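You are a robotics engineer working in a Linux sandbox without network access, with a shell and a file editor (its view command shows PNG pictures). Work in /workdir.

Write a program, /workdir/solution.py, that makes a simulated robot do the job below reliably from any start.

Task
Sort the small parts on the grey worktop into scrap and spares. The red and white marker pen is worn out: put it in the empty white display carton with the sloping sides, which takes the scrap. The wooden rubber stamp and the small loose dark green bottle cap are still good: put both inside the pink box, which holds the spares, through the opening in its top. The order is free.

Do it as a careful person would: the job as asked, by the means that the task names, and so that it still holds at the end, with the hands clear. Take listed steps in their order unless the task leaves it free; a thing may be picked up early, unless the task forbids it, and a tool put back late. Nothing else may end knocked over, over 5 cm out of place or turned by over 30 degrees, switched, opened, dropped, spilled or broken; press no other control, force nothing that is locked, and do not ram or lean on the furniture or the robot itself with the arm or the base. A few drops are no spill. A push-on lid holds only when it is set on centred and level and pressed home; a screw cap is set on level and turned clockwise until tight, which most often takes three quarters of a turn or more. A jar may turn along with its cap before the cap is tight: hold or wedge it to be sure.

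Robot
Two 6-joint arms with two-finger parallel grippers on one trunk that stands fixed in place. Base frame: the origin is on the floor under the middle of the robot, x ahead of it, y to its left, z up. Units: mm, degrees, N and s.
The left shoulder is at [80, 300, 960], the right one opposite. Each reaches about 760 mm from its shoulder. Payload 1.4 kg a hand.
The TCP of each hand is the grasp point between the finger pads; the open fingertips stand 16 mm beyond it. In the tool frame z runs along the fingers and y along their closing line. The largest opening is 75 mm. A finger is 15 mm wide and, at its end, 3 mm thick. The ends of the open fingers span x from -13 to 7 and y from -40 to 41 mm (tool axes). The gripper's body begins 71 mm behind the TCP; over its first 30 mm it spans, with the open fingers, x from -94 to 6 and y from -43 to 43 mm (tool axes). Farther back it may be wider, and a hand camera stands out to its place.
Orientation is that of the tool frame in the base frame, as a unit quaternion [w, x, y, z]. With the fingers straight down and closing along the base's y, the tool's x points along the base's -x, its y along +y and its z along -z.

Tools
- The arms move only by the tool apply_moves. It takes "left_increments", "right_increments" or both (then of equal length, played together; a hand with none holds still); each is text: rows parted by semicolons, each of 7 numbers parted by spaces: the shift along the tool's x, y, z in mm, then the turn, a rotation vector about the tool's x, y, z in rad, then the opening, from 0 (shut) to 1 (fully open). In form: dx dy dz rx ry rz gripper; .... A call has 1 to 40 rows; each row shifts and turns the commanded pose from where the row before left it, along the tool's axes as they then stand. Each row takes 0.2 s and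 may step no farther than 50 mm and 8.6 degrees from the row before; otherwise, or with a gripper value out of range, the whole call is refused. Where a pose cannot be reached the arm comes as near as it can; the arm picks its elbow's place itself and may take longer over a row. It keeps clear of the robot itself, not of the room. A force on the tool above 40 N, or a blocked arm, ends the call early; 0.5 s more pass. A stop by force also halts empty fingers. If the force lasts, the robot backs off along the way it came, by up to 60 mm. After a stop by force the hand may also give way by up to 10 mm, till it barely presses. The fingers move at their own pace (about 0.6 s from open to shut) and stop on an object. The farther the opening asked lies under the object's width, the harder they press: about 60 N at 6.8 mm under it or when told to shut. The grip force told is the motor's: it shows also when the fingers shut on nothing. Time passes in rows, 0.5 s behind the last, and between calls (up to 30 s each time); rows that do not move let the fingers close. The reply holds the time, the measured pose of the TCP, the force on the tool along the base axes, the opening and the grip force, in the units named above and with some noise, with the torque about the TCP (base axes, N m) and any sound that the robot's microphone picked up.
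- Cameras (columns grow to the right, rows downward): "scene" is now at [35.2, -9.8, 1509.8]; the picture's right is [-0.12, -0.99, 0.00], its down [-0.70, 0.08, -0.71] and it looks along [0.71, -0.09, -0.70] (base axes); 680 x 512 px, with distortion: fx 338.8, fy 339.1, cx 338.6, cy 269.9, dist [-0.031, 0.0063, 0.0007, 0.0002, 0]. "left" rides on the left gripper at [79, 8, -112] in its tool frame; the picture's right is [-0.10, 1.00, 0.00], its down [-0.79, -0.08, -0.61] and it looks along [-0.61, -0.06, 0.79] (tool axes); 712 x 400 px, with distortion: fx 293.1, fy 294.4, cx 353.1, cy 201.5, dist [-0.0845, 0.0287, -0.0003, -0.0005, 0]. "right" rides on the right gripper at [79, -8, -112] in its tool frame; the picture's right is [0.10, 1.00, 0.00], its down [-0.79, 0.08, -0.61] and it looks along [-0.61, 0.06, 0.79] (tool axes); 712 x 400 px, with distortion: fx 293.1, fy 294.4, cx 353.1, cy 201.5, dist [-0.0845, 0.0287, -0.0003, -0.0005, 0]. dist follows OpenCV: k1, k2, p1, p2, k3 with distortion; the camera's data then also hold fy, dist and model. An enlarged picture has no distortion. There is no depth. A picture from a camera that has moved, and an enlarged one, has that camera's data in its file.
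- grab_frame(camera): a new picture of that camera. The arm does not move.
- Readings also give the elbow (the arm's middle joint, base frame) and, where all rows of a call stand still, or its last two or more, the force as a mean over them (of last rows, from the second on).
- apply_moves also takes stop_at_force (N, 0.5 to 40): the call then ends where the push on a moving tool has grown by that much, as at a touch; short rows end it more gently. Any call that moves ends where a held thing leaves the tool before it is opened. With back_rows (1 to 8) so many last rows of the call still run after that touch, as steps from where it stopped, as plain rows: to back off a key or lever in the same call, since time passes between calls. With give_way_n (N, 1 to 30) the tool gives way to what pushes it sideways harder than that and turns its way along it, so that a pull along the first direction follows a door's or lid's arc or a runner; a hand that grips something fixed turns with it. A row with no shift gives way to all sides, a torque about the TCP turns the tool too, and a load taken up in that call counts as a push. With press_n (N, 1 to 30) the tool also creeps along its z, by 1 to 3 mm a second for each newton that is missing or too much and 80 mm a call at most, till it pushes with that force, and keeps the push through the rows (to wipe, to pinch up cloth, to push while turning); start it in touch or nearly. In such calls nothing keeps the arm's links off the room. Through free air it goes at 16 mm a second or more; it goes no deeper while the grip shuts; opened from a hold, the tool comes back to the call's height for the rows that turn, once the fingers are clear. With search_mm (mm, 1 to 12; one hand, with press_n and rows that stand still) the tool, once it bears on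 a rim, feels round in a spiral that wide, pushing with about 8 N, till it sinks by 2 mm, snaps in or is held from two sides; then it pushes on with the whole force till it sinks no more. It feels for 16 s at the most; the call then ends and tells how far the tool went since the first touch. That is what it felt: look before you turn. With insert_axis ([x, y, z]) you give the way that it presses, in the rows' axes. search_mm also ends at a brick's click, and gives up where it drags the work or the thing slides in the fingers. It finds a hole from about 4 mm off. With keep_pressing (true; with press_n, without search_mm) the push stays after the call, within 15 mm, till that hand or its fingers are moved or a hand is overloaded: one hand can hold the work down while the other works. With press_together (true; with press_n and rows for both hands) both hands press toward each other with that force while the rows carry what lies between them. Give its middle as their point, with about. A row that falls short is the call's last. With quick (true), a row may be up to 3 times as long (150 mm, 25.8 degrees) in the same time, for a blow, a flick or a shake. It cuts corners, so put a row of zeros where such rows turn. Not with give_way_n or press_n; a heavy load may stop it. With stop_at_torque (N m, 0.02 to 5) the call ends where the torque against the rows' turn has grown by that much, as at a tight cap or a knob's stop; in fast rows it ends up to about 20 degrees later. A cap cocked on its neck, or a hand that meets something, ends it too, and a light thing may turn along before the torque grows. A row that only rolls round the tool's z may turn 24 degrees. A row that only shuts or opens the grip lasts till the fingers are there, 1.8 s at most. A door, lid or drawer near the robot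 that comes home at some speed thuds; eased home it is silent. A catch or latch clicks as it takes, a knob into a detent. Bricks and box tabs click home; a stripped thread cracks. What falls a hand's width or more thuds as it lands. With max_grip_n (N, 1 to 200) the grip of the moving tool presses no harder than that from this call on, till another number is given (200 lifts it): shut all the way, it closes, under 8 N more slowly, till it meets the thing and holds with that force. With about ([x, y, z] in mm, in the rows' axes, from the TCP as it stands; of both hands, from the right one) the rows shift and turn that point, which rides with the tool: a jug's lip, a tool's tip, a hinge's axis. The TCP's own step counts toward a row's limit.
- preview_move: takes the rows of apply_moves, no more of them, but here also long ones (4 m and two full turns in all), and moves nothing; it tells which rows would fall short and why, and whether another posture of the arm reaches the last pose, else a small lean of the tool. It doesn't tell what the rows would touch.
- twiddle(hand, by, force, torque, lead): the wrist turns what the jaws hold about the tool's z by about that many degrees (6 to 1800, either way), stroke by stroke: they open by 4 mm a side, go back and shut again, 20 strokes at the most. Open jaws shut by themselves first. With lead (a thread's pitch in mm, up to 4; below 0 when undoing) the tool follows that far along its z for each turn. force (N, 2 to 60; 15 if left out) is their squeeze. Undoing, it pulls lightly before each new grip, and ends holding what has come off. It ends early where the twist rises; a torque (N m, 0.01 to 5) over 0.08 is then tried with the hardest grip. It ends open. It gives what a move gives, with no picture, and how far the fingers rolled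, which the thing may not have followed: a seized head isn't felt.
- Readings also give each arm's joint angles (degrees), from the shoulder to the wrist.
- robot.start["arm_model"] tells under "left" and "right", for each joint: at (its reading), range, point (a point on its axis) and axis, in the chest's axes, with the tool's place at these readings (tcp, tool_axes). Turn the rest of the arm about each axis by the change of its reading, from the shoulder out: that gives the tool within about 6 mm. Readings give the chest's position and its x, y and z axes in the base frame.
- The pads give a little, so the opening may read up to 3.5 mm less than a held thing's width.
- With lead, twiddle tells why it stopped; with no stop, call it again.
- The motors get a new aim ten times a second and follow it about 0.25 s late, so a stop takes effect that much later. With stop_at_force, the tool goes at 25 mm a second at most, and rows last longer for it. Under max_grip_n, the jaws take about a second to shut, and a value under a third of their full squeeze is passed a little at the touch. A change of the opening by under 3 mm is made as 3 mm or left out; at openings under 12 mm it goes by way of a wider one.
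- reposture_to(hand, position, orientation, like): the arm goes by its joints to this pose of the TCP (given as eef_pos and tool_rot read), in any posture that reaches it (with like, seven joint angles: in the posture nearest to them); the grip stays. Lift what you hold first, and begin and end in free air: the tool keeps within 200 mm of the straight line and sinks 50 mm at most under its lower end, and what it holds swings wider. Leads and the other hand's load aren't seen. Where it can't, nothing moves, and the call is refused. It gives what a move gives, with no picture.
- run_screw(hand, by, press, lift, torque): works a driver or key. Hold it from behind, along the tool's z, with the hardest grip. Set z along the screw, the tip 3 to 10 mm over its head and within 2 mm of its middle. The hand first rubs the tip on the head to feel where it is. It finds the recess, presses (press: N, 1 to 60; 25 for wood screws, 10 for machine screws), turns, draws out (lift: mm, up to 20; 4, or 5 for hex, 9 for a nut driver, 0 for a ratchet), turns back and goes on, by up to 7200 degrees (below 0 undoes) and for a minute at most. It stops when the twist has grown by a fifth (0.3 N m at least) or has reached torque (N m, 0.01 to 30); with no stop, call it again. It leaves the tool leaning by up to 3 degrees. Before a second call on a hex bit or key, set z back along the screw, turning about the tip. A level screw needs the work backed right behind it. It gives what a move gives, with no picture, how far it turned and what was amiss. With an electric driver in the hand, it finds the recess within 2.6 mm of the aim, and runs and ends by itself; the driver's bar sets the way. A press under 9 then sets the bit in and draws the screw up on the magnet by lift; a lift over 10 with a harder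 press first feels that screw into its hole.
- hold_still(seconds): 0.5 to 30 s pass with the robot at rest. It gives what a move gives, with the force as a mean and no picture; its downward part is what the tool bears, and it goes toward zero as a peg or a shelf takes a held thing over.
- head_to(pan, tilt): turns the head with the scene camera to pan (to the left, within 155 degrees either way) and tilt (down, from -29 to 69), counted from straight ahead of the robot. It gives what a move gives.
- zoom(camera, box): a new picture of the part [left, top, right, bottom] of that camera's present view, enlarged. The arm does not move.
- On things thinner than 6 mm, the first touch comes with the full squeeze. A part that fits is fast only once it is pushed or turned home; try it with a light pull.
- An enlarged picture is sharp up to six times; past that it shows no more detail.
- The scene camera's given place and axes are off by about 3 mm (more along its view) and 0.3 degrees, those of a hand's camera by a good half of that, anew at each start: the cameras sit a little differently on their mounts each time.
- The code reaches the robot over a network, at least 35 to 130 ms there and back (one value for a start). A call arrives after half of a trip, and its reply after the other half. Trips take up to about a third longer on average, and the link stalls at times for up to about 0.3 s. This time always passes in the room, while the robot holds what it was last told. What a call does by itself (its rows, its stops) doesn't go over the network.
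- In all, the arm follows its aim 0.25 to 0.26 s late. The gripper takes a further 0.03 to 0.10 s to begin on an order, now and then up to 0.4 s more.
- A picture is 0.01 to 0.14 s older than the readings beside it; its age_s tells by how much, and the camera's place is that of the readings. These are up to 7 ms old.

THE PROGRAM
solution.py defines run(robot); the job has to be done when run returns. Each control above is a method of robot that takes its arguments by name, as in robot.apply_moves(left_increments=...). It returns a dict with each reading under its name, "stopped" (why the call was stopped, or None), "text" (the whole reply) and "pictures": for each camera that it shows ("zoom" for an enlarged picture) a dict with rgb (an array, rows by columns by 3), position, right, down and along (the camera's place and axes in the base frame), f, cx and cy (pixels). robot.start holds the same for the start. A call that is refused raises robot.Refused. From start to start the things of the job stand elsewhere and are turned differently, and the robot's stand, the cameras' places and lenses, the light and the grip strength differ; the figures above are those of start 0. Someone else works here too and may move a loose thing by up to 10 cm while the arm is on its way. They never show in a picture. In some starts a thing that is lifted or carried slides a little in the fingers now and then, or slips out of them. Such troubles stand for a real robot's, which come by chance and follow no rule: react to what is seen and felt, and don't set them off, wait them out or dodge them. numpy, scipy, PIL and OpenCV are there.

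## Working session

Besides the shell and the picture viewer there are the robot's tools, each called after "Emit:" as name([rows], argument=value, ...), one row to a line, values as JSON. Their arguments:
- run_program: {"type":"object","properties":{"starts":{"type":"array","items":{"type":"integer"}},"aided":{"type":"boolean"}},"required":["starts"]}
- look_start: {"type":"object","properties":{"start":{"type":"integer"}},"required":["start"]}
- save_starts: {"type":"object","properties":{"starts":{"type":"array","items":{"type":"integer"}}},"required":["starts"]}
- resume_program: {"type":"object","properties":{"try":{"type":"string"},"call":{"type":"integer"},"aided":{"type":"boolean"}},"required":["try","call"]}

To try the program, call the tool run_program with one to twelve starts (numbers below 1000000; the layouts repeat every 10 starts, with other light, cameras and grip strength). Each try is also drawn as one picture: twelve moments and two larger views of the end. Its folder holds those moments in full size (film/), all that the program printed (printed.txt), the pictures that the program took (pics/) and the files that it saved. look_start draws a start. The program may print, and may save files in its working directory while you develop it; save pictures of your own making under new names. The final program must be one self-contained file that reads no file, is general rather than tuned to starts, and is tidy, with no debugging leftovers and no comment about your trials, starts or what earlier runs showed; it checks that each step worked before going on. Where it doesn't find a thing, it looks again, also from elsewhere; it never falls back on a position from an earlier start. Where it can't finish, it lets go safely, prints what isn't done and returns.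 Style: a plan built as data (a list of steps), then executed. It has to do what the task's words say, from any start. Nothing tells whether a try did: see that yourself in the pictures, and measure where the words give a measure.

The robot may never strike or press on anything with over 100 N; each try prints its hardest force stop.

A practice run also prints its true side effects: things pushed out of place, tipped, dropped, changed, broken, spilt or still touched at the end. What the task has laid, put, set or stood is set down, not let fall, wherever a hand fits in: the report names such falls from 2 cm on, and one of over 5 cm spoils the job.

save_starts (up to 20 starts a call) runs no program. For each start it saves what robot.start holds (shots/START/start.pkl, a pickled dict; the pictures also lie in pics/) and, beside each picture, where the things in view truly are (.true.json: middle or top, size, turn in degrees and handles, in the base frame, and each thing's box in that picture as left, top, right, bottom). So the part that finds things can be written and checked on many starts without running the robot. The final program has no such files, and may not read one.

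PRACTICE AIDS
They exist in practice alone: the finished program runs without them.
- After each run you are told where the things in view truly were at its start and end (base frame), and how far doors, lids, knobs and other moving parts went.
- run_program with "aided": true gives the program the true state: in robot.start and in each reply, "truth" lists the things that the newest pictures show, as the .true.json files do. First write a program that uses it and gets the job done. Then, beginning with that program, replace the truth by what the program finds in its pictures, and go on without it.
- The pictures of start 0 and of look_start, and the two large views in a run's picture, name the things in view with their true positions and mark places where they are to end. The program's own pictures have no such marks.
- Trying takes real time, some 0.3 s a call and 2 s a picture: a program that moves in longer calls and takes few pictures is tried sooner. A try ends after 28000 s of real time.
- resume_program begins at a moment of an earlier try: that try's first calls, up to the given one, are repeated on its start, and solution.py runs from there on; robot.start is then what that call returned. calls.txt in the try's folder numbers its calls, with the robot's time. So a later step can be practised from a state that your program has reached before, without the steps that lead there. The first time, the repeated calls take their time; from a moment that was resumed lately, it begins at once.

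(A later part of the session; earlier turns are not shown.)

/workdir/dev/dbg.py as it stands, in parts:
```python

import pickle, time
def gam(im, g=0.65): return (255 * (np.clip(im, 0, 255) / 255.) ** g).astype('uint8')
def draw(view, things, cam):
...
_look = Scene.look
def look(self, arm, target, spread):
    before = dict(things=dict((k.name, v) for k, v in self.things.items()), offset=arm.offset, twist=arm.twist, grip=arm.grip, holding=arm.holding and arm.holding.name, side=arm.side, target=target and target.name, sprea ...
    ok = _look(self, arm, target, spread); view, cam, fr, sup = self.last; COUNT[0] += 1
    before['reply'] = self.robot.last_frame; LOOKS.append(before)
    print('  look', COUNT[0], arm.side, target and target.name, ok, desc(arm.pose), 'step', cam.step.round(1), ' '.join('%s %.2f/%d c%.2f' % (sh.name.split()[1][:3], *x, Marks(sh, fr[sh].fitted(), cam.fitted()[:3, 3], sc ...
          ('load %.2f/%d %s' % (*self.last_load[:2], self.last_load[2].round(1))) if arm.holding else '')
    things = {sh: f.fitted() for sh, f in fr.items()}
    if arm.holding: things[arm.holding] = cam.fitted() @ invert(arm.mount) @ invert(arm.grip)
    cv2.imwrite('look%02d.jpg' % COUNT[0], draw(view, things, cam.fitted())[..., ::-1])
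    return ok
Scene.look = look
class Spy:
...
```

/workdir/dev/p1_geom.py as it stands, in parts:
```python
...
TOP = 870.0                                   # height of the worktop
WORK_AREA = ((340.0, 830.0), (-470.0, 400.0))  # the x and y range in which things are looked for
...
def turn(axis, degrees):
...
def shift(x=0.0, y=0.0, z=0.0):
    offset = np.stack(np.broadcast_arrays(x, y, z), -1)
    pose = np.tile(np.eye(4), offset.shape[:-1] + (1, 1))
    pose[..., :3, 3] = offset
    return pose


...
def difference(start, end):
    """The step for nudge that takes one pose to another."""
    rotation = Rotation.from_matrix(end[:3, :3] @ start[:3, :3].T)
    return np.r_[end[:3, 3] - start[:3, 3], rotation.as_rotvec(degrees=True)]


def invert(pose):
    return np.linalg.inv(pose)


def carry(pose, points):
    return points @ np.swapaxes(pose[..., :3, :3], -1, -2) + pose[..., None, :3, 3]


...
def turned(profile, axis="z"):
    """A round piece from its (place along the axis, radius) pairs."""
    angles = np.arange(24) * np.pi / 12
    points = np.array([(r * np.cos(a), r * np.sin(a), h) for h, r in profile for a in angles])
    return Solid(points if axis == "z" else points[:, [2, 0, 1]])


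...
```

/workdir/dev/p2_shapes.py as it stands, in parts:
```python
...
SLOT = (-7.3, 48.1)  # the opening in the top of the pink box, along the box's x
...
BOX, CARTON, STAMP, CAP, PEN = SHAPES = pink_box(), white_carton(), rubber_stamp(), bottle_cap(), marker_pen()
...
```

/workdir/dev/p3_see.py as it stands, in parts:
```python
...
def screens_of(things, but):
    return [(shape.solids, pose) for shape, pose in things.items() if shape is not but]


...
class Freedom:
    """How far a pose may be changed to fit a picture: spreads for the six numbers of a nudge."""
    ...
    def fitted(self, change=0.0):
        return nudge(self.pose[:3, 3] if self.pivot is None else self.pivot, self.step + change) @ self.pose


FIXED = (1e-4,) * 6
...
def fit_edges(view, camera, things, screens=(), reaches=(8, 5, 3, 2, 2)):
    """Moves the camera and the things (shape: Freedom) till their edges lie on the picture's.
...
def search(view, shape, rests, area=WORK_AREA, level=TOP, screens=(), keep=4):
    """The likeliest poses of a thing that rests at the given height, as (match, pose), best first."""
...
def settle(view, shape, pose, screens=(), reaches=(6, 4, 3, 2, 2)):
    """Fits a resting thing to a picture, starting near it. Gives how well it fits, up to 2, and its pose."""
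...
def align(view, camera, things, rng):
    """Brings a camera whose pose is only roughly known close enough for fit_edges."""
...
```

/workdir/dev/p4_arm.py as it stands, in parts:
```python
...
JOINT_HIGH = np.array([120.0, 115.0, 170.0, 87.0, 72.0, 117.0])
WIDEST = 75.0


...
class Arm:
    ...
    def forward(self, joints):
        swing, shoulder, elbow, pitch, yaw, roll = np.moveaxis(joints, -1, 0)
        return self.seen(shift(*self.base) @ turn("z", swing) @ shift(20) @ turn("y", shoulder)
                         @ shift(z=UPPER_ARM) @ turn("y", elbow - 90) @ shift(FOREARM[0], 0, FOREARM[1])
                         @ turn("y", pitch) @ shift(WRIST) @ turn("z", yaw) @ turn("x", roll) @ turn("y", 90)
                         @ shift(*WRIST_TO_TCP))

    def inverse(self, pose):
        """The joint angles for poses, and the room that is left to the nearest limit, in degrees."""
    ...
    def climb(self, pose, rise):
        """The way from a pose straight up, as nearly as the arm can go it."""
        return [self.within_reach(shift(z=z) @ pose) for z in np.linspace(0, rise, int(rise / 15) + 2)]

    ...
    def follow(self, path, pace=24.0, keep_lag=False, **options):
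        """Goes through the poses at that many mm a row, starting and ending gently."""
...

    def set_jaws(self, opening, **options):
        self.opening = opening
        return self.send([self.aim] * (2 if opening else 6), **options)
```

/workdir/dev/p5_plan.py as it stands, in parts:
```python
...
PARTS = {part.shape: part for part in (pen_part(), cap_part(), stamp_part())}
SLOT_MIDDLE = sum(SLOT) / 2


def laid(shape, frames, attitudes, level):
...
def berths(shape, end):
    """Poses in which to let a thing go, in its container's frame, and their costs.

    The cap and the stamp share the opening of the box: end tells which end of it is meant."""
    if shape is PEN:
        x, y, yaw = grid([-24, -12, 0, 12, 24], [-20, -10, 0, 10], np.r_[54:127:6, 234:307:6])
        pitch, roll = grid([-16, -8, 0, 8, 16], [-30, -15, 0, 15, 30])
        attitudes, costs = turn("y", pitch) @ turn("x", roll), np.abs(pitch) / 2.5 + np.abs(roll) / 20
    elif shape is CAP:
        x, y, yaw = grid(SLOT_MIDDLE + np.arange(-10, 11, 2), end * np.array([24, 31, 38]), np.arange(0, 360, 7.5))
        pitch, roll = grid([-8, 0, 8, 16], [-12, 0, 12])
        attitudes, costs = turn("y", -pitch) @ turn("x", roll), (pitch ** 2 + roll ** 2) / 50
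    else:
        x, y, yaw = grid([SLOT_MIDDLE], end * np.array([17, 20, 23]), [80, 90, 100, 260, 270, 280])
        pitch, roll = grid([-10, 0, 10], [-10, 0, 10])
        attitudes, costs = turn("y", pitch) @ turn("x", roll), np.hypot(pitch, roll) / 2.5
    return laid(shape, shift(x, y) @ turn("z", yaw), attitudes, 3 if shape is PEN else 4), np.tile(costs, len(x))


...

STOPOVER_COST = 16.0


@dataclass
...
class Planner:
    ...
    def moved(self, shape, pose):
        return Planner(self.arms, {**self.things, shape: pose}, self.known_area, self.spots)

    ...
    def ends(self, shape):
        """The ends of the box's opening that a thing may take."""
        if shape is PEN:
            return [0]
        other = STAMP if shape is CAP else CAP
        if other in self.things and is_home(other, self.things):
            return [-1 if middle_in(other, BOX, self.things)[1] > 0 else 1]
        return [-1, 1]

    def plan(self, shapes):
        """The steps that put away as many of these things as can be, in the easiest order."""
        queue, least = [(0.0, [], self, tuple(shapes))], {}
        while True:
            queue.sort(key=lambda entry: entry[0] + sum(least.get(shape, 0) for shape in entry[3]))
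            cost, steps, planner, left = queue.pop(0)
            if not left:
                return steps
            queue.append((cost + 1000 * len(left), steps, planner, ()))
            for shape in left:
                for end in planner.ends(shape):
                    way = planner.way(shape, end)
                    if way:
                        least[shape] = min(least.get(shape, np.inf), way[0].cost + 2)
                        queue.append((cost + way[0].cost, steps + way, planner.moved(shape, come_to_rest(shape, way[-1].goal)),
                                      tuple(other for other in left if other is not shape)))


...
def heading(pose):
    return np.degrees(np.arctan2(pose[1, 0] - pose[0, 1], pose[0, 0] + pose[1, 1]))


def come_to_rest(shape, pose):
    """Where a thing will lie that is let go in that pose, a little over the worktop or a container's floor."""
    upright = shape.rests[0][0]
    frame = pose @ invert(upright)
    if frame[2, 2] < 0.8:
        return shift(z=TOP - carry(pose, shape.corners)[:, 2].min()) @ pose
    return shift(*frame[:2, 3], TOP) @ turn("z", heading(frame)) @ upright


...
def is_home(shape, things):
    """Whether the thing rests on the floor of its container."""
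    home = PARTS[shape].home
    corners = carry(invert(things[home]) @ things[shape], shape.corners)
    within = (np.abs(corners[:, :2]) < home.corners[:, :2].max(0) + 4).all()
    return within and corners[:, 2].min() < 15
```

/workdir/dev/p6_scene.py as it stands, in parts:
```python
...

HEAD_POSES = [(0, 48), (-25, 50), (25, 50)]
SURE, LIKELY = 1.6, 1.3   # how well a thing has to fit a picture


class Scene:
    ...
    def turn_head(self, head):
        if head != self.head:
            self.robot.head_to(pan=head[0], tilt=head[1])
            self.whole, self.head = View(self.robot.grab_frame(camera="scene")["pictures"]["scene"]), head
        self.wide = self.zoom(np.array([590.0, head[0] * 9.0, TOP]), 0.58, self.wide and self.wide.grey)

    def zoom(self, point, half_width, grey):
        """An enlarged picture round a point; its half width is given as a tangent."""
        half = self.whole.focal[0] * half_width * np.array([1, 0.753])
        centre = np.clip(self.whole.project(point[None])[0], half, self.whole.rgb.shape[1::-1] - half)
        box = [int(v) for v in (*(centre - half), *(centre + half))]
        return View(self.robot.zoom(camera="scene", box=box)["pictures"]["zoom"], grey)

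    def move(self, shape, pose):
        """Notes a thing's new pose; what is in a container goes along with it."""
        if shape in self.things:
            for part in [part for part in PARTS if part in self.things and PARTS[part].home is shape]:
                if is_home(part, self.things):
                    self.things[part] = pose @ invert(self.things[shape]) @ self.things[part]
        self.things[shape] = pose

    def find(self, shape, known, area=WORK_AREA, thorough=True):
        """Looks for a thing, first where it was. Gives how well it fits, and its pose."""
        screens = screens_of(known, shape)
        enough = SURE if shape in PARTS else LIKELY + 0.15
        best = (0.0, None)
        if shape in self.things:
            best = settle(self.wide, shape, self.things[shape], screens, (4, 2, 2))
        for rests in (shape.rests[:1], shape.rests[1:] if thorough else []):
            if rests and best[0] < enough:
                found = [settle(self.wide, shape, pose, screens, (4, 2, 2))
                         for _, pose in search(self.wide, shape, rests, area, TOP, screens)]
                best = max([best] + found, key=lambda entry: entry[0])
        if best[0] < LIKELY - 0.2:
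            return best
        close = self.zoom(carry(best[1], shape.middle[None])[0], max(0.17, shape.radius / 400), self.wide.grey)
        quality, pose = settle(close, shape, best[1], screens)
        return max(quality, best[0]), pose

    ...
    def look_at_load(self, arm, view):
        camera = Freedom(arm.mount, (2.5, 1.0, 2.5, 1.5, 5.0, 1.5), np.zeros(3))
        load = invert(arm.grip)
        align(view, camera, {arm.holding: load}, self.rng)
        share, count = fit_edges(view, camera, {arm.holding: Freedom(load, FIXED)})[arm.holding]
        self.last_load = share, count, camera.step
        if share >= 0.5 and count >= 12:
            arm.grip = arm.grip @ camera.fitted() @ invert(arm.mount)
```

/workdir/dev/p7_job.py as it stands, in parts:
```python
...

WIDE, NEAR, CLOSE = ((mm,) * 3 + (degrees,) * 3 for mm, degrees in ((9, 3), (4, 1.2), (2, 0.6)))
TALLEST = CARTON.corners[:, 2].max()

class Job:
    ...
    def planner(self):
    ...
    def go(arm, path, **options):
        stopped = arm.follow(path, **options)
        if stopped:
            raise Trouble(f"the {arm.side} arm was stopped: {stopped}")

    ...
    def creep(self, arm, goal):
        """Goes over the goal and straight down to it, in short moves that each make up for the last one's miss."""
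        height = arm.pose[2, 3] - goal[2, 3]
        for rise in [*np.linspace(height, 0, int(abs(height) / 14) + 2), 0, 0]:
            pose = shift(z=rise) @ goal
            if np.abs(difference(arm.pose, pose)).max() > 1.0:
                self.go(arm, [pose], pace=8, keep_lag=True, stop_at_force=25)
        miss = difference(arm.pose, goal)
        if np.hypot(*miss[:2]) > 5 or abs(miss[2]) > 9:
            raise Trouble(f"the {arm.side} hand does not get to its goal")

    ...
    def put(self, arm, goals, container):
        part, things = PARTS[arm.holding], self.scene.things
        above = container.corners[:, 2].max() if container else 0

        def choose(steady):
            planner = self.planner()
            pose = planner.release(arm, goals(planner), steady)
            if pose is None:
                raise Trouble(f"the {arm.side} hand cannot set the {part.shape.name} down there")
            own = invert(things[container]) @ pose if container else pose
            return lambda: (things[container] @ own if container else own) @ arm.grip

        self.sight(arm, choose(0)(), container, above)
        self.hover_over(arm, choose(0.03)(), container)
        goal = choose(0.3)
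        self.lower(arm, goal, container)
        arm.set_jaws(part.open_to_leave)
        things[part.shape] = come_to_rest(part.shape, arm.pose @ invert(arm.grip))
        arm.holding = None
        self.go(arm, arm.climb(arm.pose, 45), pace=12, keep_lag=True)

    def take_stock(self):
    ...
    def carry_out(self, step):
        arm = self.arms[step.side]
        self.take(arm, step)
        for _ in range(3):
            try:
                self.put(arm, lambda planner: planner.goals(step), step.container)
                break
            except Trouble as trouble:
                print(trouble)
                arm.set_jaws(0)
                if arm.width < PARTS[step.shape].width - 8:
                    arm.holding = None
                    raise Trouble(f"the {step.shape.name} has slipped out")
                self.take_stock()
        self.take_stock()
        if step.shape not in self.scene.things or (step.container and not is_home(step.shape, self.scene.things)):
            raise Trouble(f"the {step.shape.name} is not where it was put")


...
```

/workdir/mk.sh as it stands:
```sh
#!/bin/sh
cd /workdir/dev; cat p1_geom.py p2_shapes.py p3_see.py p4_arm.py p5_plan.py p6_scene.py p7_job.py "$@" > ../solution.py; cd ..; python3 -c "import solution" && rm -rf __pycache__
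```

Emit:
run_program(starts=[1,3], aided=true)

```text
start 1: the program ran to its end; ended at 269 s after 136 calls; force stops 0; side effects: none; picture: runs/009_start1/film.png
truly, at the start (base frame, mm): rubber stamp middle [549.0, 198.0, 909.0], turned 76.0 degrees; pink sweets box middle [653.0, 51.0, 897.0], turned -93.0 degrees; marker pen middle [466.0, -153.0, 879.0], turned 23.0 degrees; display carton middle [642.0, -214.0, 917.0], turned 29.0 degrees; lid middle [500.0, -239.0, 884.0], turned -90.0 degrees; spray bottle middle [580.0, 510.0, 1075.0], turned 10.0 degrees; microfibre cloth middle [661.0, -562.0, 873.0], its own corners [[484.0, -404.0, 873.0], [505.0, -727.0, 874.0], [827.0, -713.0, 873.0], [807.0, -391.0, 875.0]], 100% lying open; spray bottle trigger middle [544.0, 504.0, 1165.0], turned to -0.0 degrees (shut 0.0, open 20.0); cleaning cupboard drawer middle [637.0, -561.0, 740.0], slid to 0.0 (shut 0.0, open 445.0); top side unit drawer middle [637.0, -10.0, 744.0], slid to 0.0 (shut 0.0, open 445.0); shampoo bottle middle [730.0, 493.0, 1030.0], turned 58.0 degrees; ink pad middle [850.0, -219.0, 878.0], turned -90.0 degrees; barcode scanner trigger middle [797.0, 125.0, 995.0], turned to -0.0 degrees (shut 0.0, open 12.0)
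truly, at the end (base frame, mm): rubber stamp middle [667.0, 32.0, 913.0], turned 8.0 degrees; pink sweets box middle [653.0, 51.0, 897.0], turned -93.0 degrees; marker pen middle [657.0, -235.0, 882.0], turned -25.0 degrees; display carton middle [642.0, -214.0, 917.0], turned 29.0 degrees; sponge middle [495.0, 605.0, 956.0]; spray bottle trigger middle [544.0, 504.0, 1165.0], turned to -0.0 degrees (shut 0.0, open 20.0); spray bottle middle [580.0, 510.0, 1075.0], turned 10.0 degrees
truly, parts that move: spray bottle trigger turns from 0 (shut) to 20 (open) degrees: -0 at the start, -0 to -0 on the way, -0 at the end; cleaning cupboard drawer slides from 0 (shut) to 445 (open) mm: 0 at the start, 0 to 0 on the way, 0 at the end; top side unit drawer slides from 0 (shut) to 445 (open) mm: 0 at the start, 0 to 0 on the way, 0 at the end; barcode scanner trigger turns from 0 (shut) to 12 (open) degrees: -0 at the start, -0 to -0 on the way, -0 at the end; second side unit drawer slides from 0 (shut) to 445 (open) mm: 0 at the start, 0 to 0 on the way, 0 at the end; third side unit drawer slides from 0 (shut) to 445 (open) mm: 0 at the start, 0 to 0 on the way, 0 at the end
ep [-1.   1.1 -0.5 -0.4  0.1 -0.6] box 0.67/149 c0.77 car 0.68/60 c0.51 load 0.31/162 [-0.8  0.4  0.3 -0.2 -2.5  0.1]
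  creep miss [ 0.5 -0.1  0.8  0.1 -0.1  0.1] lag [ 1.6 -2.1 -5.7  0.1 -0.4  0.1] F [0.9, 0.5, 1.7]
  release: lowest 3.1 [658.7  38.8 935.9] tilt 64 az -43 yz 0
  survey box [652.  54.] -93 1.74 | carton [ 641. -211.] 29 1.47 | stamp [668.  35.] 8 1.82 | cap [ 498. -235.] -8 1.92 | pen [ 658. -231.] -25 1.87 missing []
STEP call 98 bottle cap right pink box cost 29.5
  look 16 right bottle cap True [ 455.  -241.7  924.5] tilt 50 az 6 yz 0 step [-0.5  0.9  1.1 -0.4  0.3 -0.2] box 0.85/226 c0.77 car 0.89/121 c0.65 sta 0.90/42 c0.66 cap 0.98/96 c0.69 
  look 17 right bottle cap True [ 492.  -235.5  929.6] tilt 49 az 6 yz 0 step [-0.4  0.9  0.5  0.1  0.6 -0. ] box 0.80/228 c0.76 car 0.77/131 c0.28 sta 0.93/45 c0.61 cap 0.99/96 c0.60 
  creep miss [ 0.4  0.2  1.7  0.  -0.3 -0.1] lag [ 0.7 -0.2 -2.2 -0.2 -0.  -0. ] F [-0.8, 0.0, -0.3]
  look 18 right bottle cap True [ 494.6 -234.3  909. ] tilt 49 az 6 yz 0 step [-0.4  0.7  0.2 -0.1 -0.1 -0. ] box 0.85/177 c0.76 car 0.65/116 c0.40 sta 1.00/41 c0.62 cap 0.86/96 c0.65 
  creep miss [-0.1  0.5  0.7  0.2 -0.   0. ] lag [-1.7  0.4 -5.7  0.2  0.3 -0.1] F [-1.4, 1.3, 1.2]
  look 19 right bottle cap True [ 496.7 -234.1  896. ] tilt 50 az 6 yz 0 step [ 0.5  0.6  0.2  0.  -0.2  0.1] box 0.90/156 c0.82 car 0.81/93 c0.34 sta 0.89/37 c0.70 cap 0.79/95 c0.32 
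  took call 114 width 23.0 grip [-6.  -1.6 24.9] tilt 50 az 15 yz 0
  look 20 right pink box True [536.4  20.6 951.2] tilt 58 az 2 yz -2 step [-1.8 -3.5 -2.  -0.4 -0.4 -0.1] box 0.94/182 c0.73 car 0.89/41 c0.75 load 0.93/54 [ 0.3 -1.5 -0.9  0.8 -3.5 -0.3]
  look 21 right pink box True [612.7  40.3 981.2] tilt 61 az 2 yz -2 step [-3.2  3.7 -1.5  0.2  0.1  0.3] box 0.97/158 c0.79 car 0.52/26 c0.36 sta 0.76/86 c0.64 load 1.00/55 [ 0.4 -0.2 -0.7 -0.2  0.1  0.3]
  creep miss [ 0.  -0.  -0.4  0.  -0.  -0.2] lag [ 2.1 -0.1  8.8  1.  -1.  -0.1] F [6.5, 4.3, 0.3]
  look 22 right pink box True [615.9  37.4 936.1] tilt 61 az 2 yz -2 step [-0.7 -0.4 -1.1 -0.4 -0.5 -0. ] box 0.87/108 c0.74 car 0.87/24 c0.34 load 0.36/55 [ 0.1  0.  -0.1 -0.1 -0.6  0.1]
  creep miss [ 0.3 -0.6  0.8 -0.  -0.3  0.1] lag [ 2.2 -1.4 -6.1 -0.2  0.1 -0.3] F [-4.0, -1.7, -0.9]
  release: lowest 25.7 [616.3  38.6 921.5] tilt 61 az 2 yz -2
  survey box [652.  54.] -93 1.74 | carton [ 641. -211.] 29 1.46 | stamp [668.  35.] 8 1.79 | cap [629.  39.] -10 0.69 | pen [ 658. -231.] -25 1.88 missing []

start 3: the program ran to its end; ended at 270 s after 159 calls; force stops 0; side effects: none; picture: runs/009_start3/film.png
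truly, at the start (base frame, mm): rubber stamp middle [548.0, 110.0, 909.0], turned -16.0 degrees; pink sweets box middle [690.0, 43.0, 897.0], turned 93.0 degrees; marker pen middle [516.0, -170.0, 879.0], turned 43.0 degrees; display carton middle [656.0, -279.0, 917.0], turned -4.0 degrees; lid middle [500.0, -310.0, 884.0], turned -90.0 degrees; spray bottle middle [580.0, 460.0, 1075.0], turned 10.0 degrees; spray bottle trigger middle [544.0, 454.0, 1165.0], turned to -0.0 degrees (shut 0.0, open 20.0); top side unit drawer middle [637.0, -60.0, 744.0], slid to 0.0 (shut 0.0, open 445.0); microfibre cloth middle [661.0, -612.0, 873.0], its own corners [[484.0, -454.0, 873.0], [505.0, -777.0, 874.0], [827.0, -763.0, 873.0], [807.0, -441.0, 875.0]], 100% lying open; cleaning cupboard drawer middle [637.0, -611.0, 740.0], slid to 0.0 (shut 0.0, open 445.0); shampoo bottle middle [759.0, 480.0, 1030.0], turned -161.0 degrees; ink pad middle [850.0, -290.0, 878.0], turned -90.0 degrees; second side unit drawer middle [637.0, -60.0, 609.0], slid to 0.0 (shut 0.0, open 445.0)
truly, at the end (base frame, mm): rubber stamp middle [703.0, 68.0, 913.0], turned -9.0 degrees; pink sweets box middle [690.0, 46.0, 897.0], turned 92.0 degrees; marker pen middle [657.0, -304.0, 881.0], turned -57.0 degrees; display carton middle [656.0, -279.0, 917.0], turned -4.0 degrees; lid middle [655.0, 57.0, 886.0], turned -76.0 degrees; sponge middle [495.0, 555.0, 956.0]; spray bottle trigger middle [544.0, 454.0, 1165.0], turned to -0.0 degrees (shut 0.0, open 20.0); spray bottle middle [580.0, 460.0, 1075.0], turned 10.0 degrees
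truly, parts that move: spray bottle trigger turns from 0 (shut) to 20 (open) degrees: -0 at the start, -0 to -0 on the way, -0 at the end; top side unit drawer slides from 0 (shut) to 445 (open) mm: 0 at the start, 0 to 0 on the way, 0 at the end; cleaning cupboard drawer slides from 0 (shut) to 445 (open) mm: 0 at the start, 0 to 0 on the way, 0 at the end; second side unit drawer slides from 0 (shut) to 445 (open) mm: 0 at the start, 0 to 0 on the way, 0 at the end; barcode scanner trigger turns from 0 (shut) to 12 (open) degrees: -0 at the start, -0 to -0 on the way, -0 at the end; third side unit drawer slides from 0 (shut) to 445 (open) mm: 0 at the start, 0 to 0 on the way, 0 at the end
 -109.6  907.1] tilt 17 az -26 yz 0 step [-0.1 -1.8 -0.   0.1  0.2 -0.2] box 0.94/163 c0.75 car 0.76/76 c-0.13 sta 0.87/60 c0.73 load 1.00/38 [-0.3 -0.   0.3  0.   0.6 -0. ]
  creep miss [ 0.4 -0.   0.4  0.2 -0.2 -0.2] lag [ 0.   0.2 -4.9 -0.3  0.2 -0. ] F [-4.9, -2.1, -1.6]
  release: lowest -0.5 [ 507.3 -108.5  892.1] tilt 17 az -28 yz 0
  survey box [693.  45.] 93 1.70 | carton [ 661. -277.] -4 1.57 | stamp [709.  68.] -7 1.76 | cap [ 509. -111.] -16 1.94 | pen [ 664. -302.] -56 1.87 missing []
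STEP call 125 bottle cap left pink box cost 22.1
  look 22 left bottle cap True [493.2 -82.  932.6] tilt 38 az -45 yz 0 step [2.  9.1 6.6 0.2 0.5 0.9] box 0.97/78 c0.77 car 0.92/79 c0.31 cap 0.98/96 c0.85 
  look 23 left bottle cap True [ 506.7 -105.7  936.7] tilt 40 az -45 yz 0 step [ 1.3  0.7 -0.2  0.1  0.  -0.1] box 0.98/62 c0.82 car 0.83/94 c0.28 cap 0.97/96 c0.87 
  creep miss [-0.5  0.1 -0.8 -0.1 -0.3 -0. ] lag [-0.9 -0.8 -5.6  0.3 -0.2 -0.4] F [1.8, -1.3, 0.7]
  look 24 left bottle cap True [ 504.7 -107.5  913. ] tilt 39 az -45 yz 0 step [-0.3  0.3  0.1  0.   0.1 -0.1] box 0.95/57 c0.87 car 0.86/80 c0.29 cap 0.94/96 c0.67 
  creep miss [ 0.5 -0.1  0.1 -0.2 -0.2  0.1] lag [ 1.3 -1.1  2.1 -0.4 -0.6 -0.2] F [0.7, 0.1, 0.4]
  look 25 left bottle cap True [ 504.4 -107.4  897.7] tilt 39 az -45 yz 0 step [-0.1  0.4 -0.2 -0.   0.  -0.1] box 1.00/55 c0.80 car 0.92/53 c0.51 cap 0.94/96 c0.76 
  took call 138 width 23.0 grip [-5.3  3.1 27.6] tilt 39 az -30 yz 0
  look 26 left pink box True [575.6  55.  940. ] tilt 48 az -4 yz -7 step [-2.3 -5.7 -0.1  2.7 -1.9 -0.1] box 0.90/140 c0.74 car 0.74/58 c0.14 sta 0.75/16 c0.83 load 1.00/53 [ 1.5 -0.9 -1.5  0.6 -1.1 -0.2]
  look 27 left pink box True [648.9  58.1 974.7] tilt 48 az 0 yz -10 step [-5.7 -4.1 -3.   0.3  0.5  0.5] box 0.96/157 c0.99 sta 0.96/72 c0.51 load 0.98/53 [ 0.2 -0.1 -0.4 -0.1  0.2  0.1]
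  creep miss [-0.2 -0.3  0.4  0.  -0.   0.1] lag [ 1.   1.9 11.7 -0.3 -1.3  0. ] F [7.7, -3.5, 0.5]
  look 28 left pink box True [658.   63.2 932.9] tilt 47 az -9 yz -11 step [ 0.8  0.2  1.5 -0.8  0.3  0.1] box 0.87/168 c0.88 car 0.78/25 c-0.01 sta 0.19/18 c0.95 load 0.29/53 [-0.   0.1  0.1 -0.1  0.2  0. ]
  creep miss [-0.2 -0.6 -0.3 -0.2  0.1 -0.2] lag [-0.1 -0.7  8.2 -0.2 -1.  -0.4] F [11.2, -4.0, 1.8]
  release: lowest 18.4 [657.5  62.7 917.6] tilt 48 az -7 yz -10
  survey box [693.  48.] 92 1.70 | carton [ 661. -277.] -4 1.57 | stamp [710.  70.] -9 1.76 | cap [670.  62.] 32 0.46 | pen [ 664. -302.] -56 1.84 missing []
```

```bash
cd /workdir; python3 - <<'E'
import pickle,numpy as np
np.set_printoptions(suppress=True,precision=2,linewidth=200,floatmode='fixed')
for d in ['009_start1','009_start3']:
    S=pickle.load(open(f'runs/{d}/sent.pkl','rb')); prev={}
    rows=[]
    for side,n,qa,qr,ja,t,k in S:
        if side in prev: rows.append((side,n,qa-qr,qr-prev[side][1],qa-prev[side][0],qr,t))
        prev[side]=qa,qr
    if d.endswith('3'):
        for r in rows[-34:]: print(r[0][0],'%2d'%r[1],'lag',r[2],'moved',r[3],'q',r[5][1:4].round(),r[6])
    for side in ('left','right'):
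        R=[r for r in rows if r[0]==side and r[1]<15]; lag=np.array([r[2] for r in R]); mv=np.array([r[3] for r in R])
        for j in range(6):
            p=lag[mv[:,j]>0.25,j]; m=lag[mv[:,j]<-0.25,j]
            print(d,side,j,'+ %.2f±%.2f (%d)  - %.2f±%.2f (%d)'%(p.mean(),p.std(),len(p),m.mean(),m.std(),len(m)))
E
```

```text
009_start1 left 0 + 0.05±0.18 (2)  - -0.17±0.11 (2)
009_start1 left 1 + 0.76±0.15 (9)  - -0.38±0.00 (1)
009_start1 left 2 + 0.12±0.34 (11)  - -0.51±0.76 (4)
009_start1 left 3 + 0.14±0.72 (3)  - -0.66±0.69 (12)
009_start1 left 4 + 0.37±0.22 (4)  - -0.54±0.00 (1)
009_start1 left 5 + 0.24±0.16 (2)  - -0.30±0.09 (2)
009_start1 right 0 + 0.14±0.00 (1)  - -0.25±0.17 (6)
009_start1 right 1 + 0.62±0.51 (14)  - -1.04±0.45 (8)
009_start1 right 2 + 0.43±0.51 (24)  - -0.47±0.80 (12)
009_start1 right 3 + -0.01±0.56 (12)  - -0.65±0.50 (25)
009_start1 right 4 + 0.21±0.18 (8)  - -0.17±0.13 (2)
009_start1 right 5 + 0.19±0.11 (4)  - -0.19±0.07 (6)
r 13 lag [ 0.36  0.91 -1.07  0.68 -0.75  0.37] moved [ 27.28   9.63 -22.20  19.64 -15.18  53.01] q [40.00 64.00 64.00] 192.6
r  2 lag [-0.29  1.40 -1.80  1.07  0.05  0.01] moved [ -1.10   5.71 -10.84   5.96   0.17  -0.75] q [45.00 53.00 70.00] 194.3
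r  2 lag [-0.13  0.70 -0.48  0.00  0.22 -0.06] moved [-0.85  3.72 -6.83  4.90  0.53  0.21] q [49.00 47.00 75.00] 195.9
r  5 lag [-0.01 -0.46  0.25 -0.29 -0.02 -0.07] moved [-0.03 -0.23  5.03 -4.52  0.39 -0.10] q [49.00 52.00 70.00] 197.5
r  2 lag [ 0.12 -1.40  0.92 -0.59 -0.28 -0.05] moved [-0.01 -0.21  0.02  0.02  0.02 -0.02] q [49.00 52.00 70.00] 198.5
r  2 lag [ 0.07 -1.05  0.37 -0.15 -0.44 -0.02] moved [ 0.18 -1.28  1.19 -0.73 -0.10 -0.01] q [47.00 53.00 70.00] 199.4
r  2 lag [ 0.07 -0.17 -0.05 -0.10 -0.28 -0.11] moved [ 0.01  0.09 -1.34  1.18  0.09  0.01] q [47.00 51.00 71.00] 201.0
r  5 lag [ 0.15  0.66  0.02 -0.12 -0.28 -0.14] moved [-0.08 -0.03  1.34 -1.63  0.05 -0.00] q [47.00 53.00 69.00] 202.6
r  5 lag [ 0.08  0.43  0.33 -0.46 -0.17  0.06] moved [ 0.14  1.04  1.42 -1.33 -0.11 -0.24] q [48.00 54.00 68.00] 204.1
r  2 lag [ 0.14  0.39  0.21 -0.39 -0.25 -0.01] moved [-0.06  0.04  0.12 -0.07  0.07  0.07] q [48.00 54.00 68.00] 205.2
r  7 lag [ 0.18 -0.27  1.26 -0.77 -0.25  0.03] moved [ -0.04   2.59 -14.84  12.24   0.01  -0.04] q [51.00 40.00 80.00] 207.2
r 26 lag [ 0.10 -0.19  0.32 -0.21  0.23 -0.06] moved [-53.62 -68.66  68.83  -0.01  12.35 -49.56] q [-18.00 108.00  80.00] 213.0
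l  2 lag [ 0.44  0.05 -0.07 -0.34 -0.49  0.24] moved [ 0.34 -0.16  0.31 -0.12 -0.19  0.20] q [-23.00 106.00  81.00] 215.3
l 38 lag [-0.04 -1.07  0.41 -0.59 -0.03  0.33] moved [-70.56  64.33 -43.15 -50.23  -3.23   3.52] q [41.00 63.00 31.00] 224.1
l  5 lag [-0.07  0.51  0.57 -0.58 -0.20  0.18] moved [-1.10  5.60 -9.38  1.53  0.46  0.09] q [47.00 54.00 33.00] 226.7
l  2 lag [-0.12  0.80 -0.68  0.54 -0.08  0.24] moved [-0.17  0.36 -0.16  0.09 -0.17 -0.01] q [47.00 54.00 33.00] 228.2
l  5 lag [-0.10  0.48  0.04 -0.16 -0.04  0.35] moved [-0.11  0.22  1.53 -1.34  0.10 -0.15] q [47.00 55.00 31.00] 229.7
l  5 lag [-0.15  0.08  1.10 -1.13  0.04  0.41] moved [ 0.08  0.15  2.40 -2.54 -0.06  0.05] q [47.00 58.00 29.00] 231.3
l  2 lag [-0.02 -0.02 -0.22 -0.12 -0.09  0.33] moved [-0.15  0.18  3.14 -3.27  0.24  0.12] q [48.00 61.00 26.00] 232.9
l  2 lag [ 0.00 -0.20  0.25 -0.73 -0.05  0.26] moved [ 0.05 -0.01  0.01 -0.13 -0.10  0.01] q [48.00 61.00 25.00] 233.8
l  6 lag [-0.01 -0.20  0.17 -0.35  0.06  0.08] moved [ 0.02 -0.00  0.08 -0.38 -0.11  0.17] q [48.00 61.00 25.00] 237.9
l 17 lag [ 0.42 -0.53  0.67 -0.72 -0.14 -0.22] moved [ 13.50 -14.98  19.18  -8.15  21.41 -29.53] q [33.00 80.00 17.00] 242.0
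l 10 lag [ 0.55 -0.31 -0.23 -0.56 -0.21 -0.14] moved [  4.29  19.10 -39.66  19.31  -0.08  -4.05] q [52.00 40.00 36.00] 245.3
l  8 lag [ 0.38  0.34 -0.12  0.46 -0.45  0.29] moved [ 2.72  1.67 -4.60  0.33 -8.43  6.10] q [53.00 36.00 37.00] 248.2
l  6 lag [ 0.30 -0.91  0.47 -0.60 -0.25  0.40] moved [-0.04  0.41  4.33 -1.56 -0.43  0.27] q [54.00 40.00 35.00] 250.0
l  2 lag [ 0.28 -1.26  0.78 -0.86 -0.18  0.39] moved [-0.05 -1.64  4.13 -3.91  0.11  0.11] q [52.00 44.00 31.00] 251.0
l  5 lag [ 0.22 -1.20  0.51 -0.66 -0.06  0.33] moved [ 0.04 -0.92  3.96 -3.33 -0.04  0.04] q [51.00 48.00 28.00] 252.5
l  5 lag [ 0.15 -1.28  0.57 -0.66  0.07  0.28] moved [-0.00 -0.12  2.61 -2.49  0.00 -0.00] q [51.00 51.00 25.00] 254.1
l  2 lag [-0.01 -0.97 -0.32  0.16  0.21  0.38] moved [-0.29 -0.14  0.53 -0.50  1.16  0.04] q [51.00 51.00 25.00] 255.7
l  2 lag [-0.10 -0.97  0.50 -0.56  0.23  0.46] moved [-0.10 -0.10  0.76 -0.62  0.17 -0.02] q [51.00 52.00 24.00] 256.7
l  5 lag [-0.07 -1.03  0.67 -0.69 -0.08  0.38] moved [-0.12  0.12  2.30 -2.30  0.33  0.16] q [51.00 54.00 22.00] 258.2
l  2 lag [-0.05 -0.73  0.07 -0.17 -0.07  0.12] moved [-0.01 -0.30  0.60 -0.52 -0.01  0.26] q [51.00 55.00 21.00] 259.2
l  7 lag [-0.07  0.44  0.04  0.10  0.06  0.16] moved [  0.02   0.11 -12.55  11.04  -0.13  -0.04] q [51.00 42.00 32.00] 261.2
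l 36 lag [ 0.11 -0.25  0.65 -0.59 -0.22  0.19] moved [ 53.44 -72.89  63.86  48.34 -13.68  23.05] q [-22.00 106.00  81.00] 269.0
009_start3 left 0 + 0.27±0.22 (6)  - -0.10±0.07 (5)
009_start3 left 1 + 0.32±0.49 (13)  - -0.75±0.57 (5)
009_start3 left 2 + 0.35±0.35 (24)  - 0.00±0.55 (9)
009_start3 left 3 + -0.20±0.65 (8)  - -0.71±0.43 (25)
009_start3 left 4 + 0.07±0.18 (8)  - -0.27±0.12 (5)
009_start3 left 5 + 0.27±0.12 (3)  - -0.27±0.13 (5)
009_start3 right 0 + 0.30±0.06 (4)  - -0.16±0.09 (3)
009_start3 right 1 + 0.48±0.49 (12)  - -0.97±0.87 (6)
009_start3 right 2 + 0.42±0.85 (19)  - -0.19±0.85 (12)
009_start3 right 3 + 0.00±0.57 (13)  - -0.49±0.55 (20)
009_start3 right 4 + 0.21±0.16 (6)  - -0.56±0.15 (3)
009_start3 right 5 + 0.32±0.11 (4)  - -0.14±0.18 (4)
```

```bash
cd /workdir; python3 - <<'E'
s=open('dev/p4_arm.py').read()
s=s.replace('''WIDEST = 75.0
''','''STICKING = np.array([0.12, 0.45, 0.3, 0.3, 0.15, 0.15])  # how far a moving joint trails its aim, at the least
WIDEST = 75.0
''')
s=s.replace('''    def set_jaws(''','''    def inch(self, pose, **options):
        """A short move that makes up for the joints' sag and friction."""
        now, aimed, wanted = self.inverse(np.array([self.pose, self.seen(self.aim), pose]))[0]
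        way = np.sign(wanted - now) * (np.abs(wanted - now) > 0.2)
        lag = np.where((aimed - now) * way < STICKING * np.abs(way), STICKING * way, aimed - now)
        return self.follow([self.forward(wanted + lag)], pace=8, **options)

    def set_jaws(''')
open('dev/p4_arm.py','w').write(s)

s=open('dev/p5_plan.py').read()
s=s.replace('''STOPOVER_COST = 16.0
''','''STOPOVER_COST = 16.0
CAP_FIRST_COST = 12.0   # the cap may roll to where the stamp is to stand
''')
s=s.replace('''                        queue.append((cost + way[0].cost, steps + way, planner.moved(shape, come_to_rest(shape, way[-1].goal)),
                                      tuple(other for other in left if other is not shape)))
''','''                        after = planner.moved(shape, come_to_rest(shape, way[-1].goal, PARTS[shape].home))
                        more = way[0].cost + CAP_FIRST_COST * (shape is CAP and STAMP in left)
                        queue.append((cost + more, steps + way, after, tuple(s for s in left if s is not shape)))
''')
s=s.replace('''def come_to_rest(shape, pose):
    """Where a thing will lie that is let go in that pose, a little over the worktop or a container's floor."""
    upright = shape.rests[0][0]
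    frame = pose @ invert(upright)
    if frame[2, 2] < 0.8:
        return shift(z=TOP - carry(pose, shape.corners)[:, 2].min()) @ pose
    return shift(*frame[:2, 3], TOP) @ turn("z", heading(frame)) @ upright
''','''def come_to_rest(shape, pose, container=None):
    """Where a thing will lie that is let go in that pose, over the worktop or in a container."""
    upright = shape.rests[0][0]
    frame = pose @ invert(upright)
    if frame[2, 2] > 0.8:
        pose = shift(*frame[:3, 3]) @ turn("z", heading(frame)) @ upright
    return shift(z=TOP + FLOORS.get(container, 0) - carry(pose, shape.corners)[:, 2].min()) @ pose
''')
s=s.replace("attitudes, 3 if shape is PEN else 4), np.tile","attitudes, FLOORS[PARTS[shape].home]), np.tile")
s=s.replace('''SLOT_MIDDLE = sum(SLOT) / 2
''','''SLOT_MIDDLE = sum(SLOT) / 2
FLOORS = {BOX: 4.0, CARTON: 3.0}
''')
open('dev/p5_plan.py','w').write(s)

s=open('dev/p6_scene.py').read()
a=s.index('    def find(self'); b=s.index('    def look(self')
s=s[:a]+'''    def spot(self, view, shape, known):
        """Looks for a thing in a picture, first where it was. Gives how well it fits, and its pose."""
        screens = screens_of(known, shape)
        places = [(shape.rests[:1], WORK_AREA, TOP), (shape.rests[1:], WORK_AREA, TOP)]
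        if shape in PARTS and BOX in known:
            on_top = [(middle - 80, middle + 80) for middle in known[BOX][:2, 3]]
            places.append((shape.rests, on_top, TOP + BOX.corners[:, 2].max()))
        found = [(0.0, None)]
        if shape in self.things:
            found.append(settle(view, shape, self.things[shape], screens, (4, 2, 2)))
        for rests, area, level in places:
            if max(quality for quality, _ in found) < SURE[shape]:
                found += [settle(view, shape, pose, screens, (4, 2, 2))
                          for _, pose in search(view, shape, rests, area, level, screens)]
        return max(found, key=lambda entry: entry[0])

    def find(self, shape, known):
        quality, pose = self.spot(self.wide, shape, known)
        if quality > LIKELY - 0.3:
            close = self.zoom(carry(pose, shape.middle[None])[0], max(0.17, shape.radius / 400), self.wide.grey)
            closer, pose = settle(close, shape, pose, screens_of(known, shape))
            quality = max(quality, closer)
        return quality, pose

    def survey(self, shapes):
        """Finds the things anew, from other head poses too if need be. Gives those that are missing.

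        What was put into a container may be hidden there, and stays there unless it clearly shows elsewhere."""
        seen = {}
        for head in HEAD_POSES:
            self.turn_head(head)
            for shape in [shape for shape in shapes if shape not in seen]:
                put_away = is_home(shape, self.things)
                quality, pose = self.find(shape, seen)
                if quality > (SURE[shape] if put_away else LIKELY):
                    self.move(shape, pose)
                if quality > LIKELY or put_away:
                    seen[shape] = self.things[shape]
            if len(seen) == len(shapes):
                break
        self.things.clear()
        self.things.update(seen)
        return [shape for shape in shapes if shape not in seen]

'''+s[b:]
s=s.replace('''SURE, LIKELY = 1.6, 1.3   # how well a thing has to fit a picture
''','''LIKELY = 1.25   # how well a thing has to fit a picture to count as found, and to end the search
SURE = {BOX: 1.55, CARTON: 1.4, STAMP: 1.6, CAP: 1.6, PEN: 1.6}
''')
s=s.replace('''        if shape in self.things:
            for part in [part for part in PARTS if part in self.things and PARTS[part].home is shape]:
                if is_home(part, self.things):
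                    self.things[part] = pose @ invert(self.things[shape]) @ self.things[part]
''','''        for part in PARTS:
            if PARTS[part].home is shape and is_home(part, self.things):
                self.things[part] = pose @ invert(self.things[shape]) @ self.things[part]
''')
s=s.replace('''        if arm.holding:
            self.look_at_load(arm, view)
''','''        if arm.holding:
            if spread is not CLOSE:
                self.look_at_load(arm, view)
''')
s=s.replace('''        camera = Freedom(arm.mount, (2.5, 1.0, 2.5, 1.5, 5.0, 1.5), np.zeros(3))
        load = invert(arm.grip)
        align(view, camera, {arm.holding: load}, self.rng)
        share, count = fit_edges(view, camera, {arm.holding: Freedom(load, FIXED)})[arm.holding]
        self.last_load = share, count, camera.step
        if share >= 0.5 and count >= 12:
            arm.grip = arm.grip @ camera.fitted() @ invert(arm.mount)
''','''        """Finds how the held thing sits in the fingers: it may have slid or turned."""
        load = invert(arm.grip)
        for spread in ((2.5, 1.0, 2.5, 1.5, 5.0, 1.5), (7.0, 1.5, 7.0, 4.0, 15.0, 4.0)):
            camera = Freedom(arm.mount, spread, np.zeros(3))
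            align(view, camera, {arm.holding: load}, self.rng)
            share, count = fit_edges(view, camera, {arm.holding: Freedom(load, FIXED)})[arm.holding]
            self.last_load = share, count, camera.step
            if share >= 0.6 and count >= 12:
                arm.grip = arm.grip @ camera.fitted() @ invert(arm.mount)
                break
''')
s=s.replace('''HEAD_POSES =''','''WIDE, NEAR, CLOSE = ((mm,) * 3 + (degrees,) * 3 for mm, degrees in ((9, 3), (4, 1.2), (2, 0.6)))
HEAD_POSES =''')
open('dev/p6_scene.py','w').write(s)

s=open('dev/p5_plan.py').read()
s=s.replace('''    home = PARTS[shape].home
    corners''','''    if shape not in PARTS or shape not in things or PARTS[shape].home not in things:
        return False
    home = PARTS[shape].home
    corners''').replace("if other in self.things and is_home(other, self.things):","if is_home(other, self.things):")
open('dev/p5_plan.py','w').write(s)

s=open('dev/p7_job.py').read()
s=s.replace('''WIDE, NEAR, CLOSE = ((mm,) * 3 + (degrees,) * 3 for mm, degrees in ((9, 3), (4, 1.2), (2, 0.6)))
''','')
s=s.replace('''        for rise in [*np.linspace(height, 0, int(abs(height) / 14) + 2), 0, 0]:
            pose = shift(z=rise) @ goal
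            if np.abs(difference(arm.pose, pose)).max() > 1.0:
                self.go(arm, [pose], pace=8, keep_lag=True, stop_at_force=25)
        miss = difference(arm.pose, goal)
        if np.hypot(*miss[:2]) > 5 or abs(miss[2]) > 9:
''','''        for rise in [*np.linspace(height, 0, int(abs(height) / 14) + 2), 0, 0, 0]:
            pose = shift(z=rise) @ goal
            if np.abs(difference(arm.pose, pose)).max() > 1.2 and arm.inch(pose, stop_at_force=22):
                break
        miss = difference(arm.pose, goal)
        if np.hypot(*miss[:2]) > 5 or abs(miss[2]) > 9:
''')
s=s.replace('''        arm.set_jaws(part.open_to_leave)
        things[part.shape] = come_to_rest(part.shape, arm.pose @ invert(arm.grip))
        arm.holding = None
        self.go(arm, arm.climb(arm.pose, 45), pace=12, keep_lag=True)
''','''        self.let_go(arm, container)

    def let_go(self, arm, container):
        shape, arm.holding = arm.holding, None
        self.scene.things[shape] = come_to_rest(shape, arm.pose @ invert(arm.grip), container)
        arm.set_jaws(PARTS[shape].open_to_leave)
        self.go(arm, arm.climb(arm.pose, 45), pace=12, keep_lag=True)
''')
s=s.replace('''                if arm.width < PARTS[step.shape].width - 8:
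                    arm.holding = None
''','''                if arm.width < PARTS[step.shape].width - 10:
                    self.let_go(arm, None)
''')
open('dev/p7_job.py','w').write(s)
s=open('dev/dbg.py').read()
s=s.replace("import pickle, time\n","import pickle, time, builtins\ndef print(*a):\n    with open('log.txt', 'a') as f: builtins.print(*a, file=f)\n")
open('dev/dbg.py','w').write(s)
E
./mk.sh dbg.py
```

```text
(no output)
```

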